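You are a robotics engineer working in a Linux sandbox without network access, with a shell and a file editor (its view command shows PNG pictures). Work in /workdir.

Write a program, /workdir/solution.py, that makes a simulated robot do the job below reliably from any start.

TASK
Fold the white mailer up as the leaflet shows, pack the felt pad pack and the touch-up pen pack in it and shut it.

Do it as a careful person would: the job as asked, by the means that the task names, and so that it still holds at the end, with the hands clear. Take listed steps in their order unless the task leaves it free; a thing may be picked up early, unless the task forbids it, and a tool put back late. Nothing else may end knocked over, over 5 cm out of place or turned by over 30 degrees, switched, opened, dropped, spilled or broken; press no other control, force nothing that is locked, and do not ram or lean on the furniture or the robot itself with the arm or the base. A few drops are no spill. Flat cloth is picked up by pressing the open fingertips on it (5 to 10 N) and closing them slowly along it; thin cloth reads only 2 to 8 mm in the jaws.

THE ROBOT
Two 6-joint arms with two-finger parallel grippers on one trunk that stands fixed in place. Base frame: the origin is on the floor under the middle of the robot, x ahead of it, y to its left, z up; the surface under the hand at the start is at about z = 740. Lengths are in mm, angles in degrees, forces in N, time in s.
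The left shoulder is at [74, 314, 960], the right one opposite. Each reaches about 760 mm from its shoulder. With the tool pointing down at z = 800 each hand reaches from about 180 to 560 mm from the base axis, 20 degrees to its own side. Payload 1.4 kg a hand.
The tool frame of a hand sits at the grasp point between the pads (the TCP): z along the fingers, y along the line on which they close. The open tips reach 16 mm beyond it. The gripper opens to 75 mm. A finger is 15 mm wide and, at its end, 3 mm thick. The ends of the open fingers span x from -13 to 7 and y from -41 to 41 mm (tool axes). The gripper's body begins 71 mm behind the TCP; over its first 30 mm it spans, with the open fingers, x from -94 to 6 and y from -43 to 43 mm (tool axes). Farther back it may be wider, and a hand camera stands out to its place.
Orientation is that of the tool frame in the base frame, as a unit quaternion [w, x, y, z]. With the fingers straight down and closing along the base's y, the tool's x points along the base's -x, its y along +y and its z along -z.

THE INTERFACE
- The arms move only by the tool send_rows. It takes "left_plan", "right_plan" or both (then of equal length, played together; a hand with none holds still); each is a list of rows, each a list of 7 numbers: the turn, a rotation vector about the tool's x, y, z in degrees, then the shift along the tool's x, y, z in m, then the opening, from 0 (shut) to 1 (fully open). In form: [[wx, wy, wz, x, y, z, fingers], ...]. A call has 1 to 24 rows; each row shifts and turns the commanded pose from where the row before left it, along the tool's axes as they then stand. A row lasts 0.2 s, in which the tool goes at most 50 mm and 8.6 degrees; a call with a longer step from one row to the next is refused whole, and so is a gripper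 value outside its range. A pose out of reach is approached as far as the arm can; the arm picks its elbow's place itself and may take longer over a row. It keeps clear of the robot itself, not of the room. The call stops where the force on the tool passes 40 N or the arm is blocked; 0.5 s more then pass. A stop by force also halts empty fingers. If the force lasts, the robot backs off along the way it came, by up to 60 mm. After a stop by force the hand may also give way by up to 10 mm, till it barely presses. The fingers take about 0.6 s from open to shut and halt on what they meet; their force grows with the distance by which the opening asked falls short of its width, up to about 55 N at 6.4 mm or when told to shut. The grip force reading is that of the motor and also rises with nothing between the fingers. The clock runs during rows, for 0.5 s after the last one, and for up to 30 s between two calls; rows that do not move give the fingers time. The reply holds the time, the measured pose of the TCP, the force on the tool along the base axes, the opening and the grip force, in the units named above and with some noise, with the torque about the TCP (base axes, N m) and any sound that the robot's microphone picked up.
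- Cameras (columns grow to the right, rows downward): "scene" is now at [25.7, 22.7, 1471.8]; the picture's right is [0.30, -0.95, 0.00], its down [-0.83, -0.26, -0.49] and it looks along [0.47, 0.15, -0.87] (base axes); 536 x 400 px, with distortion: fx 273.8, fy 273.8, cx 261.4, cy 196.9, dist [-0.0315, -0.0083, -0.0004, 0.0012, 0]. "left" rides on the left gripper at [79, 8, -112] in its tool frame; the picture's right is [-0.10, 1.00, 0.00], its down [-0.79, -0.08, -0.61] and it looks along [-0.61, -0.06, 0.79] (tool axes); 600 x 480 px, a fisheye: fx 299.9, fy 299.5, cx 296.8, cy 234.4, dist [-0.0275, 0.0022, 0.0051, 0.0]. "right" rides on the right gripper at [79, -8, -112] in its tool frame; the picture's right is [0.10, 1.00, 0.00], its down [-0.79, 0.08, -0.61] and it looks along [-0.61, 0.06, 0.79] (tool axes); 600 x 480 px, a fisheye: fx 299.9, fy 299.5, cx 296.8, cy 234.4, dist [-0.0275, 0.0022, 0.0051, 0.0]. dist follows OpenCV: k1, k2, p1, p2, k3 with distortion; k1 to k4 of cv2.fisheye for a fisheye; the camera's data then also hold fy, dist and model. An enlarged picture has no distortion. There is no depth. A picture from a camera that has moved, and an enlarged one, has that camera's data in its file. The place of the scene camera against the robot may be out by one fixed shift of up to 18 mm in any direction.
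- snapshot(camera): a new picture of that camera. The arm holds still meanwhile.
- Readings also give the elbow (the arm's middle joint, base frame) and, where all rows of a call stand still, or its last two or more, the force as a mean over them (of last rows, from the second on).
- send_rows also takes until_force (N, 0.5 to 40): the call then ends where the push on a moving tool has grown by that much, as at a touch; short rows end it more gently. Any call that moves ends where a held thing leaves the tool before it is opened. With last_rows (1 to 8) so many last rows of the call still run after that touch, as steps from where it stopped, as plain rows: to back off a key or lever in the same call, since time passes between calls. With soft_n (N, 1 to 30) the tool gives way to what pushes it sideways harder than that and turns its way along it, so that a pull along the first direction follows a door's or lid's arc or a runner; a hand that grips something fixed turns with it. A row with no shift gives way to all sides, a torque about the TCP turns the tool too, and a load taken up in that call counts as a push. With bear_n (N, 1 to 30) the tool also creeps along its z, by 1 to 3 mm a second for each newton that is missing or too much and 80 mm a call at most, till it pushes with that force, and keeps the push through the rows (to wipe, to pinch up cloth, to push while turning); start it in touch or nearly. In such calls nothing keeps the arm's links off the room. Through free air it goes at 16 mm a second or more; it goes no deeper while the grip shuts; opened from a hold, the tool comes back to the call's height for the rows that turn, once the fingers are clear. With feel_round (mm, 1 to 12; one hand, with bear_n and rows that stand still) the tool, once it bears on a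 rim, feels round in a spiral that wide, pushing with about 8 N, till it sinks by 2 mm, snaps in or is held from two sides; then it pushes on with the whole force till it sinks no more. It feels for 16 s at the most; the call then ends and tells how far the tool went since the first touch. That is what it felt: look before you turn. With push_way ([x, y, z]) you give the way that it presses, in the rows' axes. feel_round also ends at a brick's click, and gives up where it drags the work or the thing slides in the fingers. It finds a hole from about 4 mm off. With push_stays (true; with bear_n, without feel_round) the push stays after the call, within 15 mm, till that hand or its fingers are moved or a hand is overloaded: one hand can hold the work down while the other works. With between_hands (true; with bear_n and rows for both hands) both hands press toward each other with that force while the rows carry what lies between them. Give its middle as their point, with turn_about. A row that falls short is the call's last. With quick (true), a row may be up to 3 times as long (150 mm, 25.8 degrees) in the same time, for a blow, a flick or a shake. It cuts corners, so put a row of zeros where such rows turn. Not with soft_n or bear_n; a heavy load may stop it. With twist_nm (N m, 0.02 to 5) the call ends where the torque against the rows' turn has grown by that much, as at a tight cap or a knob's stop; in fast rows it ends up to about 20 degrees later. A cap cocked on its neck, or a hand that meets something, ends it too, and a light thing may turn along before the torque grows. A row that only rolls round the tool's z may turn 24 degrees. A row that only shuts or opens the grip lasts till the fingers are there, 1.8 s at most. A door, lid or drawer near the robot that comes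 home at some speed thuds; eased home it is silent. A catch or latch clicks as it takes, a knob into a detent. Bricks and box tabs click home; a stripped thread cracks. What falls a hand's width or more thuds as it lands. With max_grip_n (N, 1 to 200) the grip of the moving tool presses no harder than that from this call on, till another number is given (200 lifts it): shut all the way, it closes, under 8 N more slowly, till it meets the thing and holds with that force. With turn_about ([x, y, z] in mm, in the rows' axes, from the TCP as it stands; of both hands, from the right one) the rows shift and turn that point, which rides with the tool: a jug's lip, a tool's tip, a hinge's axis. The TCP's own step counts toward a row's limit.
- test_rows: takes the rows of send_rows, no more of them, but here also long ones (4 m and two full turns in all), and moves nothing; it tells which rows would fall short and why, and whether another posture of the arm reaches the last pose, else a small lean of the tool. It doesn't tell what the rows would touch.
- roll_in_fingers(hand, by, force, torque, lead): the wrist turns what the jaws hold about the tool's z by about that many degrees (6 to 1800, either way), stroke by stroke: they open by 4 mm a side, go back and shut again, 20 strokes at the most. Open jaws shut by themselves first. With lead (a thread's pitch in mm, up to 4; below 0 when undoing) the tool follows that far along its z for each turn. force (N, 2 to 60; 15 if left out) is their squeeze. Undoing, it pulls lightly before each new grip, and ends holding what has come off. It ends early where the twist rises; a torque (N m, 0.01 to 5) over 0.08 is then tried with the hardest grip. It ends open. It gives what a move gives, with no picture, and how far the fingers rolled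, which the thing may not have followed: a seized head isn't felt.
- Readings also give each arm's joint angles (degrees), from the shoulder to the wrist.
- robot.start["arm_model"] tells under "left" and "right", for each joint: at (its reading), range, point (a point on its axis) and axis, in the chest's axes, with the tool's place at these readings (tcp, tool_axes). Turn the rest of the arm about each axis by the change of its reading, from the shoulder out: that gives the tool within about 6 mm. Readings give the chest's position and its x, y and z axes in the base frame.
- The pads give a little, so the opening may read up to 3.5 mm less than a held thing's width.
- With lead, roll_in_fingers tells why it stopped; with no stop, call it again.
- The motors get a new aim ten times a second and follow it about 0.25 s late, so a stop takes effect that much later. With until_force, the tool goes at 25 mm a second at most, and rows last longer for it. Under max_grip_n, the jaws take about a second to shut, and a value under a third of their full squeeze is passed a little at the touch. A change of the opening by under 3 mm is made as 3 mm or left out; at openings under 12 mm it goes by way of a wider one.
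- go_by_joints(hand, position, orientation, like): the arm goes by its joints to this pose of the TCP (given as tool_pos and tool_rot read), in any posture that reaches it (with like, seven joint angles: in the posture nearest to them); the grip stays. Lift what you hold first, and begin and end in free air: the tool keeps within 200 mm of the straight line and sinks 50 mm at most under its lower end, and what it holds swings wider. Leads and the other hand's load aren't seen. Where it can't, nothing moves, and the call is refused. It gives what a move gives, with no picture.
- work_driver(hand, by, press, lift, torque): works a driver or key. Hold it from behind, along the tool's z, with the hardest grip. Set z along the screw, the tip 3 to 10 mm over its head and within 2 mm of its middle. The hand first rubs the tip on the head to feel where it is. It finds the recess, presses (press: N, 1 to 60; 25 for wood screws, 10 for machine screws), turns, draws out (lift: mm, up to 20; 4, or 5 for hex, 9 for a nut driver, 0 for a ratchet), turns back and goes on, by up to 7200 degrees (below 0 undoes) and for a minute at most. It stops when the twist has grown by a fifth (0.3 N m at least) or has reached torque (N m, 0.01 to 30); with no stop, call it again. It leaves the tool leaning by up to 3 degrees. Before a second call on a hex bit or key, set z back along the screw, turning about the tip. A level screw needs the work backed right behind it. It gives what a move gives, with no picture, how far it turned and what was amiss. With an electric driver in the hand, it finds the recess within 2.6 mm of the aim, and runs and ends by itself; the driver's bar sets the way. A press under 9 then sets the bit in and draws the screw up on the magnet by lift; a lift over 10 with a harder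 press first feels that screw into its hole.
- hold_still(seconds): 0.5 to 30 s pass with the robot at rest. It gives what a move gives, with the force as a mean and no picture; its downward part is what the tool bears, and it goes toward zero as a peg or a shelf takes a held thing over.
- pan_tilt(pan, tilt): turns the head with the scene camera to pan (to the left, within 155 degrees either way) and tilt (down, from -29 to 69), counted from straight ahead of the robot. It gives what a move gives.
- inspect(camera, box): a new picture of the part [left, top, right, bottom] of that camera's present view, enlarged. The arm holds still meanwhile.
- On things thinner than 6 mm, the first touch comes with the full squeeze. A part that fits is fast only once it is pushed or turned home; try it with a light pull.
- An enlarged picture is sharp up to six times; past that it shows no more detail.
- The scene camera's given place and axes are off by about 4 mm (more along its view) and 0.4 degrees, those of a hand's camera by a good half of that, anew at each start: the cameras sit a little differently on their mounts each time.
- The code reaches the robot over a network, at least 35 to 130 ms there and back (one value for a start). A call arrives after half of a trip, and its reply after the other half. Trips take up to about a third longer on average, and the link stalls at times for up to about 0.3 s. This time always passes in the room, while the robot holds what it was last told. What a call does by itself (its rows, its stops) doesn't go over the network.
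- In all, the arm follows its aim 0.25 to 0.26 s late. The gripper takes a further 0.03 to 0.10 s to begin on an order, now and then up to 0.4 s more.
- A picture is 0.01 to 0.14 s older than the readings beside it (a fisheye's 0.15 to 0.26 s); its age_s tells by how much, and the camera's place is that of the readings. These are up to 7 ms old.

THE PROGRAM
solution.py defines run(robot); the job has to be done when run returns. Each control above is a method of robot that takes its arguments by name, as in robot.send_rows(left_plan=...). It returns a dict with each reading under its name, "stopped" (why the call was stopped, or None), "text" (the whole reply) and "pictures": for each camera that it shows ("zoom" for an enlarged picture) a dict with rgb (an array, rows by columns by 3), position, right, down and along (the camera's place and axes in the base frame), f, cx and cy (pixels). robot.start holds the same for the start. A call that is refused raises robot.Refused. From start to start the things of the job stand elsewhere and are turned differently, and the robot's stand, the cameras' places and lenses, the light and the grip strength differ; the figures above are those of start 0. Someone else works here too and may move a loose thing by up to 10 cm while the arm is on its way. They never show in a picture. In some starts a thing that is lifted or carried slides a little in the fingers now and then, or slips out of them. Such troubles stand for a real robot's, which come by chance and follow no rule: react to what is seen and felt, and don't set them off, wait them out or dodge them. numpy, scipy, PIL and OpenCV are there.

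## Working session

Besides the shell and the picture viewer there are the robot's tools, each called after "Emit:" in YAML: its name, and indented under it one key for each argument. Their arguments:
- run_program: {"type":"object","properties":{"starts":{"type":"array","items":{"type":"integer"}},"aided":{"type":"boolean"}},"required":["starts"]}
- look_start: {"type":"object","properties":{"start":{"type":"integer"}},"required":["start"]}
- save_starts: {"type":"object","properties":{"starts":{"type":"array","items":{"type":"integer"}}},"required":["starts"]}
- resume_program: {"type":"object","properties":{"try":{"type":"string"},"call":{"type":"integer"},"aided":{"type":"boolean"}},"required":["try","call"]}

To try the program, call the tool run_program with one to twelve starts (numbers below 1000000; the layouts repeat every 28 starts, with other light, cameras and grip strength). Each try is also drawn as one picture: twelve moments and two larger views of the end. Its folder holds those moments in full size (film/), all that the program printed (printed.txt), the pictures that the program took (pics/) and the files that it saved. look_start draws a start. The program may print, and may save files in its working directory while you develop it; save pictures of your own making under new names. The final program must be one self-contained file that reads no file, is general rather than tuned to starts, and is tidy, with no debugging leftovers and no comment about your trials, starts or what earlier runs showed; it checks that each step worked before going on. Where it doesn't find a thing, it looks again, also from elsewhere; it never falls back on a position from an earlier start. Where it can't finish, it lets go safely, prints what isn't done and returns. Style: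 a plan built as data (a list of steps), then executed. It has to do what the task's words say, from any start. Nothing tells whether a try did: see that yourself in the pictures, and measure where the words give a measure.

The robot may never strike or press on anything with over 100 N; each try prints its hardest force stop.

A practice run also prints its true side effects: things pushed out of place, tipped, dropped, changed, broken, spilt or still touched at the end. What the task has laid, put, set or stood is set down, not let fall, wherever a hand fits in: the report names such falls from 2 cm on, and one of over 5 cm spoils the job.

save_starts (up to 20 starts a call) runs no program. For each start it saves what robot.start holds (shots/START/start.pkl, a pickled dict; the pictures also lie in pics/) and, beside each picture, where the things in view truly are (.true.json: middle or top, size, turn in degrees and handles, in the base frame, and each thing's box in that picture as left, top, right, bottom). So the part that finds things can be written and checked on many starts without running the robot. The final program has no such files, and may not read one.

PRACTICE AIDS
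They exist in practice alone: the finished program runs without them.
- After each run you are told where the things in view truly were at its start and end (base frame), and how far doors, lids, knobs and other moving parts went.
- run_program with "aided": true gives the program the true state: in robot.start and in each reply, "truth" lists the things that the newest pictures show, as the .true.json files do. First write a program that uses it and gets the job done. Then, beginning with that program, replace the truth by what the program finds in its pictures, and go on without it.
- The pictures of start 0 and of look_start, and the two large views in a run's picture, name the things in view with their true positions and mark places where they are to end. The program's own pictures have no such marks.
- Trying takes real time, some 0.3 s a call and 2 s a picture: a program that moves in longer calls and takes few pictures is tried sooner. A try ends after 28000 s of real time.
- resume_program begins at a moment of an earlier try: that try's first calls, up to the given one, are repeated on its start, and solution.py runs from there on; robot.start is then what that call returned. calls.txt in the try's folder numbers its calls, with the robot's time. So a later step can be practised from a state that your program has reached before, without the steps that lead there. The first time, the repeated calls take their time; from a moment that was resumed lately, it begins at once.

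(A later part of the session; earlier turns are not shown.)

```bash
cd /workdir; ls; wc -l fin/*.py
```

```text
__pycache__
dev
fin
old
pics
runs
shots
solution.py
start0
    93 fin/aided.py
   264 fin/arm.py
    17 fin/dbg.py
    13 fin/ends.py
     6 fin/ex.py
   217 fin/geo.py
    91 fin/main.py
    13 fin/mk.py
   560 fin/ops.py
   309 fin/prep.py
     4 fin/probe.py
   129 fin/push.py
    37 fin/same.py
   218 fin/see.py
    14 fin/surv.py
   229 fin/track.py
  2214 total
```

```bash
cd /workdir; cat fin/main.py; cat fin/prep.py
```

```text
# ---------------------------------------------------------------- the plan
# done: the check of a step's result. loose: the angles at which the creases that it works on may stand after it.
Step = collections.namedtuple('Step', 'title action arguments done loose', defaults=[{}])
TRIES = 6


def fold(title, action, arguments, crease, least, span):
    return Step(title, action, arguments, lambda job: job.folds[crease] >= least, {crease: range(*span, 3)})


def park(name, hand):
    return Step(f'lay the {name} aside', Job.park, (name, hand), lambda job: job.parked(name))


def pack(name, hand):
    return Step(f'pack the {name}', Job.pack_in, (name, hand), lambda job: name in job.packed)


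def spread(side):
    return Step(f'bend the {side} wing back', Job.spread_wing, (side,), lambda job: job.folds[side + ' wing'] < 6,
                {side + ' wing': range(-30, 40, 3)})


def side_wall(side):
    outer, top, inner = (f'{side} {name}' for name in ('outer', 'top', 'inner'))
    return [Step(f'lift the {side} flap', Job.lift_flap, (side,), lambda job: job.flap_height(side) > 14,
                 {top: range(0, 50, 6), inner: range(0, 40, 8), outer: range(0, 20, 6)}),
            Step(f'roll the {side} flap over', Job.roll_flap, (side,), lambda job: side in job.locked,
                 {outer: range(0, 91, 9), top: range(0, 91, 16), inner: range(0, 101, 20)})]


PLAN = [
    Step('find the mailer', Job.survey, (), lambda job: job.place is not None),
    Step('calibrate the arms', Job.calibrate, (), lambda job: job.calibrations > 0),
    park('felt pad pack', 'right'),
    park('pen pack', 'left'),
    Step('slide the mailer between the hands', Job.slide_blank, (), Job.in_place),
    Step('calibrate the arms there', Job.calibrate, (), lambda job: job.calibrations > 1),
    Step('raise the front wall', Job.raise_front, ('right',), lambda job: job.folds['front'] >= 30,
         {'front': range(0, 120, 5), 'back': range(0, 50, 10), 'floor': range(0, 45, 10)}),
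    fold('fold the front wall up', Job.push_front, ('right',), 'front', 78, (20, 120)),
    fold('raise the back wall', Job.push_back, ('left', 'side of floor', 98), 'back', 44, (10, 110)),
    fold('fold the back wall up', Job.push_back, ('left', 'flap', 158), 'back', 78, (10, 110)),
    *map(spread, HANDS),
    *[fold(f'fold the {side} {wall} ear in', Job.fold_ear, (side, wall), f'{side} {wall} ear', 86, (-30, 120))
      for side in HANDS for wall in ('front', 'back')],
    fold('square the front wall', Job.square_wall, ('left', 'front'), 'front', 83, (55, 110)),
    fold('square the back wall', Job.square_wall, ('left', 'back'), 'back', 84, (55, 110)),
    *side_wall('right'),
    *side_wall('left'),
    pack('felt pad pack', 'right'),
    pack('pen pack', 'left'),
    fold('fold the tuck in', Job.fold_tuck, ('right',), 'tuck', 68, (-10, 120)),
    fold('fold the right wing in', Job.fold_wing, ('right',), 'right wing', 83, (-20, 120)),
    fold('fold the left wing in', Job.fold_wing, ('left',), 'left wing', 83, (-20, 120)),
    Step('shut the lid', Job.shut_lid, ('left',), Job.is_shut, {'lid': range(-4, 95, 4), 'tuck': range(45, 111, 8)}),
]


def carry_out(job, step):
    """Do a step, and again if need be, till its result is seen. Tells whether it was."""
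    job.loose = step.loose
    for job.tries in range(TRIES):
        if step.done(job):
            return True
        job.log('== %s try %d' % (step.title, job.tries))
        try:
            step.action(job, *[job.rig.arms.get(word, word) for word in step.arguments])
            if step.loose:
                job.look()
        except (Trouble, job.rig.robot.Refused) as trouble:
            print(f'{step.title}: {trouble}')
            job.log('trouble %s' % trouble)
            with contextlib.suppress(Trouble, job.rig.robot.Refused):
                job.recover()
    return step.done(job)


def run(robot):
    job = Job(robot)
    for k, step in enumerate(PLAN):
        if not carry_out(job, step):
            print('Not done:', '; '.join(later.title for later in PLAN[k:]))
            break
    else:
        print('The mailer is folded, packed and shut.')
    with contextlib.suppress(Trouble, robot.Refused):
        job.recover()
        job.clear_view()


# ---------------------------------------------------------------- getting ready
GRASP_HEIGHT = 8
# The head's pan and tilt from which to look for the mailer, one after the other.
GAZES = [(0, 60), (0, 54), (15, 58), (-15, 58), (0, 66), (30, 58)]
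# From where the hands' cameras look at the blank: the place against its middle, and azimuth, dip and roll.
SIGHTS = [(-70, 130, 130, 50, 80, 0), (-20, 110, 90, 85, 55, 0), (-30, 100, 80, 80, 50, 70),
          (-70, 110, 80, 20, 55, 0), (-50, 110, 80, 50, 55, -60)]


def lowest(R, opening):
    """The corner of the fingertips that is lowest in this orientation."""
    corners = np.array([[x, y, TIP] for x in (-6, 6) for y in (-opening / 2, opening / 2)])
    height = corners @ R[2]
    return corners[height < height.min() + .01].mean(0)


def grasps(pack, dip, offset=0.):
    """The two poses that take a pack by its long sides, with the fingers leaning only along it."""
    return [tips_at([*at(pack, -way * offset * X)[:2], TABLE + GRASP_HEIGHT], tool(heading(pack) + 90 - 90 * way, dip))
            for way in (1, -1)]


def carried(start, end, spin, n=7):
    """Poses from start to the place end, turned by spin about the upright on the way."""
    return [pose(start[:3, 3] + (end - start[:3, 3]) * t, rot(Z, spin * t) @ start[:3, :3])
            for t in np.linspace(0, 1, n)]


class Bench:
    """Finding the things, and bringing them to where both hands can work on them."""

    def __init__(self, robot):
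        self.rig = Rig(robot)
        self.left, self.right = self.rig.left, self.rig.right
        self.eyes = self.box = self.place = self.edge = self.leaflet = None
        self.packs, self.taken, self.calibrations, self.tries = {}, {}, 0, 0

    def other(self, arm):
        return self.left if arm is self.right else self.right

    def move(self, paths, **options):
        stopped = self.rig.move(paths, **options)
        if stopped:
            raise Trouble(stopped)

    def go(self, arm, *waypoints, **options):
        self.move({arm: list(waypoints)}, **options)

    def clearance(self, arm, q):
        """How far the hand and forearm are from the leaflet in this posture."""
        T, _, points = arm.true_chain(q)
        links = [points[2:5].mean(0), *points[2:5], 2 * points[4] - at(T, WRIST)]
        return min(off_leaflet(self.leaflet, at(T, HAND)), off_leaflet(self.leaflet, links) - 45)

    def ease(self, arm, poses):
        """The least margin to the joints' stops (degrees) and the leaflet (mm) at these poses; -1 if out of reach."""
        margins = [min(arm.margin(q), self.clearance(arm, q) - 10) for q in arm.postures(poses)]
        return min(margins) if len(margins) == len(poses) else -1

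    def free_route(self, arm, goal):
        """Joint readings through which the arm gets to this pose, if need be by way of places nearer the robot."""
        drawn = [pose([min(T[0, 3], 390), T[1, 3], max(T[2, 3], 860)], T[:3, :3]) for T in (arm.goal, goal)]
        first, second, end = ([*arm.postures([T])] for T in (*drawn, goal))
        if not end:
            raise Trouble(f'the {arm.name} arm does not reach {goal[:3, 3].round()}')

        def room(route):
            steps = [q for a, b in zip([arm.goal_q, *route], route) for q in np.linspace(a, b, 12)]
            return [min(self.clearance(arm, q), at(arm.true_chain(q)[0], HAND)[:, 2].min() - TABLE) for q in steps]
        for route in (end, second + end, first + end, first + second + end):
            rooms = room(route)
            if min(rooms) > min(30, rooms[0] - 4, rooms[-1] - 4):
                return route
        raise Trouble(f'the {arm.name} arm finds no free way')

    def travel(self, goals, **options):
        stopped = self.rig.travel({arm: self.free_route(arm, T) for arm, T in goals.items()}, **options)
        if stopped:
            raise Trouble(stopped)

    def clear_view(self, *arms, aside=420):
        self.travel({arm: pose([250, arm.side * aside, 950], DOWN) for arm in arms or (self.left, self.right)})

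    def find_blank(self, level=False):
        for aside in (None, 420, 520):
            if aside:
                self.clear_view(aside=aside)
            self.box = self.eyes.blank(level)
            if self.box is not None:
                return
        raise Trouble('the flat mailer is not to be seen')

    def survey(self):
        """Find the blank, the table's edge and the leaflet, and choose a work place that both hands reach."""
        self.clear_view()
        self.eyes = Eyes(self.rig, *GAZES[self.tries])
        self.find_blank(level=True)
        view = self.eyes.wide()
        self.edge = spot_table_edge(view)
        self.leaflet = spot_leaflet(view, self.box, self.edge)
        if self.leaflet is None:
            self.leaflet = spot_leaflet(self.eyes.glance(-25), self.box, self.edge)
        near, left = (np.inf, -np.inf) if self.leaflet is None else self.leaflet
        x = np.median([self.edge + 128, 434, near - 100])
        self.place = on_table(x, max(20, left + np.interp(near - x, [100, 170], [168, 152])))

    def sight(self, arm, wide=False):
        """Learn from the flat blank in the hand's camera where the hand truly is."""
        pic = self.rig.snapshot(arm)
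        if not arm.sightings:
            arm.mount = fit_mount(pic, arm.mount)
        tilts = [(0, 0, 0), *np.r_[np.eye(3), -np.eye(3)] * 5] if wide else [(0, 0, 0)]
        reaches = (40, 25, 14, 8, 4, 3, 3) if wide else (8, 4, 3, 3)
        for tilt in tilts:
            guess = nudge(arm.now, [0, 0, 0, *tilt])
            camera, _, count, share = fit_flat(pic, lambda x: (nudge(guess, x) @ arm.mount, self.box),
                                               np.array([8, 8, 8, 4, 4, 4.]), reaches)
            if share > .75 and count > 60:
                arm.learn(camera)
                return True
        return False

    def calibrate(self):
        """Show each hand's camera the blank from five postures."""
        kept = {arm: (list(arm.sightings), arm.errors) for arm in (self.left, self.right)}
        blank = self.box
        middle = np.clip(blank[:3, 3], [390, -40, 0], [450, 90, FLOOR])
        self.move({arm: [OPENING] for arm in kept})
        for x, y, z, azimuth, dip, roll in SIGHTS:
            self.travel({arm: pose(middle + [x, arm.side * y, z], tool(-arm.side * azimuth, dip, -arm.side * roll))
                         for arm in kept})
            self.move({arm: [None] for arm in kept}, rest=1)
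            for arm in kept:
                self.sight(arm, wide=len(arm.sightings) < 4)
        self.clear_view()
        self.find_blank()
        shift = np.abs(at(self.box, EDGE_POINT) - at(blank, EDGE_POINT)).max()
        if shift > 2 or any(len(arm.sightings) < len(old) + 4 for arm, (old, _) in kept.items()):
            for arm in kept:
                (arm.sightings, arm.errors), arm.local = kept[arm], np.zeros(6)
            raise Trouble('the hand cameras did not see the mailer lying still')
        self.calibrations += 1

    def hand_view(self, arm):
        pic = self.rig.snapshot(arm)
        return View(pic, arm.now @ arm.mount)

    def views(self, arm):
        """Pictures of the table, from more and more places."""
        yield self.eyes.wide()
        for aside in (420, 520, 320):
            self.clear_view(aside=aside)
            yield self.eyes.wide()
            yield from map(self.hand_view, (arm, self.other(arm)))
        yield from map(self.eyes.glance, (30 * arm.side, -30 * arm.side))

    def find_pack(self, name, arm):
        for view in self.views(arm):
            pack = spot_pack(view, name)
            if pack is not None:
                self.packs[name] = pack
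                return pack
        raise Trouble(f'the {name} is not to be seen')

    def best_way(self, arm, ways):
        """Of these lists of poses, the first that stays well off the joints' stops and the leaflet, or the best."""
        best = (3, None)
        for way in ways:
            ease = self.ease(arm, [raised(way[0], 70), *way, raised(way[-1], 70)])
            best = max(best, (ease, way), key=lambda option: option[0])
            if ease > 18:
                break
        return best[1]

    def pull_in(self, arm, pack):
        """Draw a pack that lies too far off toward the shoulder, with the fingertips on its top."""
        away = unit((pack[:3, 3] - arm.points[0]) * [1, 1, 0])
        R = tool(np.degrees(np.arctan2(away[1], away[0])), 46)
        T = tips_at([*pack[:2, 3], TABLE + 17], R, lowest(R, 0))
        self.travel({arm: nudge(T, [*away[:2] * -40, 70, 0, 0, 0])})
        self.go(arm, (raised(T, 25), 16))
        near = pose(-away * 90) @ T
        self.go(arm, T, [0, 0, -5], (near, list(-2 * away - 5 * Z)), [0, 0, 0], raised(near, 70), speed=8)

    def take(self, arm, name, ways):
        """Grip a pack. ways(pack) lists ways to carry it, each beginning with a grasp; the one chosen is returned."""
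        pack, width = self.find_pack(name, arm), PACKS[name][1]
        for _ in range(6):
            way = self.best_way(arm, ways(pack))
            if way is None:
                self.pull_in(arm, pack)
                seen = None
            else:
                self.travel({arm: raised(way[0], 70)})
                self.go(arm, OPENING, rest=1)
                seen = spot_pack(self.hand_view(arm), name)
            if seen is None:
                self.clear_view(arm)
                pack = self.find_pack(name, arm)
                continue
            swing = wrap(2 * (heading(seen) - heading(pack))) / 2
            if np.linalg.norm(gap(pack, seen)[0]) < 15 and abs(swing) < 8:
                break
            pack = seen
        else:
            raise Trouble(f'the {name} cannot be reached')
        self.log('seen %s' % np.r_[gap(pack, seen)[0][:2], swing])
        grasp = slid(pack, [*gap(pack, seen)[0][:2], swing]) @ inv(pack) @ way[0]
        self.go(arm, raised(grasp, 26), speed=8, rest=1)
        still = spot_pack(self.hand_view(arm), name)
        self.log('still %s' % (still is not None and gap(seen, still)[0][:2]))
        if still is None or np.linalg.norm(gap(seen, still)[0]) < 12:
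            self.go(arm, min(OPENING, width + 26), grasp, speed=8, rest=1)
            if gap(grasp, arm.now)[0][2] < 5:
                self.set_grip(arm, 0)
        self.log('gripped')
        if abs(arm.width - width) > 6:
            self.release(arm, OPENING)
            raise Trouble(f'the fingers missed the {name}')
        self.taken[arm] = grasp
        return [grasp, *way[1:]]

    def set_grip(self, arm, opening):
        """Shut the fingers gently on a pack or open them, in one step: an opening near its width would crush it."""
        arm.grip = opening
        self.taken.pop(arm, None)
        self.go(arm, None, rest=3 if opening else 6, max_grip_n=10)

    def carry(self, arm, name, *poses, speed=14):
        self.go(arm, *poses, speed=speed, spin=5, rest=1, carrying=True)
        if arm.width < PACKS[name][1] - 6:
            raise Trouble(f'the {name} slipped out of the fingers')

    def release(self, arm, opening):
        self.set_grip(arm, opening)
        self.go(arm, (raised(arm.goal, 70), [0, 0, 0]), speed=10, max_grip_n=200)

    def put_back(self, arm):
        """Set a pack that is still in the hand down where it was taken."""
        self.go(arm, raised(arm.goal, max(0, TABLE + 100 - at(arm.goal, END)[2])), speed=10)
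        self.travel({arm: raised(self.taken[arm], 95)})
        self.go(arm, self.taken[arm], speed=8, rest=1)
        self.release(arm, OPENING)

    def parked(self, name):
        """Whether a pack lies clear of the room that the hands and the mailer need, and within easy reach."""
        if name not in self.packs:
            return False
        x, y, _ = at(self.packs[name], CUBE * PACKS[name]).T
        return np.abs(y - self.place[1, 3]).min() > 335 and x.mean() < self.place[0, 3] + 66

    def park(self, name, arm):
        """Set a pack aside, carrying it just over the table."""
        self.find_pack(name, arm)
        if self.parked(name):
            return
        past_blank = min((at(self.box, EDGE_POINT)[:, 1] * arm.side).max() + 65, 485)
        spot = np.array([self.place[0, 3] - 20, arm.side * max(arm.side * self.place[1, 3] + 405, past_blank), 0])

        def ways(pack):
            for spin, dip in itertools.product((0, 35, -35, 70, -70), (90, 75, 60)):
                for grasp in grasps(pack, dip):
                    yield carried(grasp, spot + grasp[:3, 3] * Z + rot(Z, spin) @ gap(pack, grasp)[0] * (X + Y), spin)
        way = self.take(arm, name, ways)
        self.carry(arm, name, *[raised(T, 14) for T in way])
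        self.carry(arm, name, (way[-1], [0, 0, -2]), speed=4)
        self.log('down')
        self.release(arm, min(OPENING, PACKS[name][1] + 20))
        self.clear_view(arm)
        self.find_pack(name, arm)

    def shove(self, paths):
        """Skim the fingertips over the table, a step at a time, and lift them as soon as one of them sticks."""
        def ways(k):
            return {arm: unit(gap(path[k - 1], path[k])[0]) for arm, path in paths.items()}
        stopped = self.rig.move({arm: [raised(path[0], 8), (path[0], [0, 0, -1.5])] for arm, path in paths.items()},
                                speed=8)
        for k in range(1, len(paths[self.left])):
            if stopped or any(np.linalg.norm(at(arm.goal, END) - at(arm.now, END)) > 9 for arm in paths):
                break
            stopped = self.rig.move({arm: [(paths[arm][k], list(.8 * way - 1.5 * Z))] for arm, way in ways(k).items()},
                                    speed=7)
        self.log('stroke %d of %d' % (k, len(paths[self.left]) - 1))
        back = {arm: pose(at(arm.now, END) - at(arm.goal, END) - 3 * ways(k)[arm]) @ arm.goal for arm in paths}
        self.rig.move({arm: [([0, 0, 0], raised(T, 4)), raised(T, 60)] for arm, T in back.items()}, speed=14)

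    def in_place(self):
        d, w = gap(self.box, self.place)
        return abs(d[0]) < 10 and -14 < d[1] < 9 and abs(w[2]) < 3

    def slide_blank(self):
        """Slide and turn the flat blank to its place between a fingertip of each hand, stroke by stroke."""
        pusher = Pusher((self.left, self.right), self.edge, self.leaflet, self.packs)
        for _ in range(24):
            self.find_blank()
            if self.in_place():
                return
            paths, blank = pusher.plan(self.box, self.place, max(25 - 9 * self.tries, 7)), self.box
            self.travel({arm: raised(path[0], 50) for arm, path in paths.items()})
            self.move({arm: [0] for arm in paths})
            if not any([self.sight(arm) for arm in paths]):
                self.find_blank()
                if np.abs(at(self.box, EDGE_POINT) - at(blank, EDGE_POINT)).max() > 8:
                    continue
                self.travel({arm: raised(path[0], 50) for arm, path in paths.items()})
            self.shove(paths)
        raise Trouble('the mailer does not follow the fingers')
```

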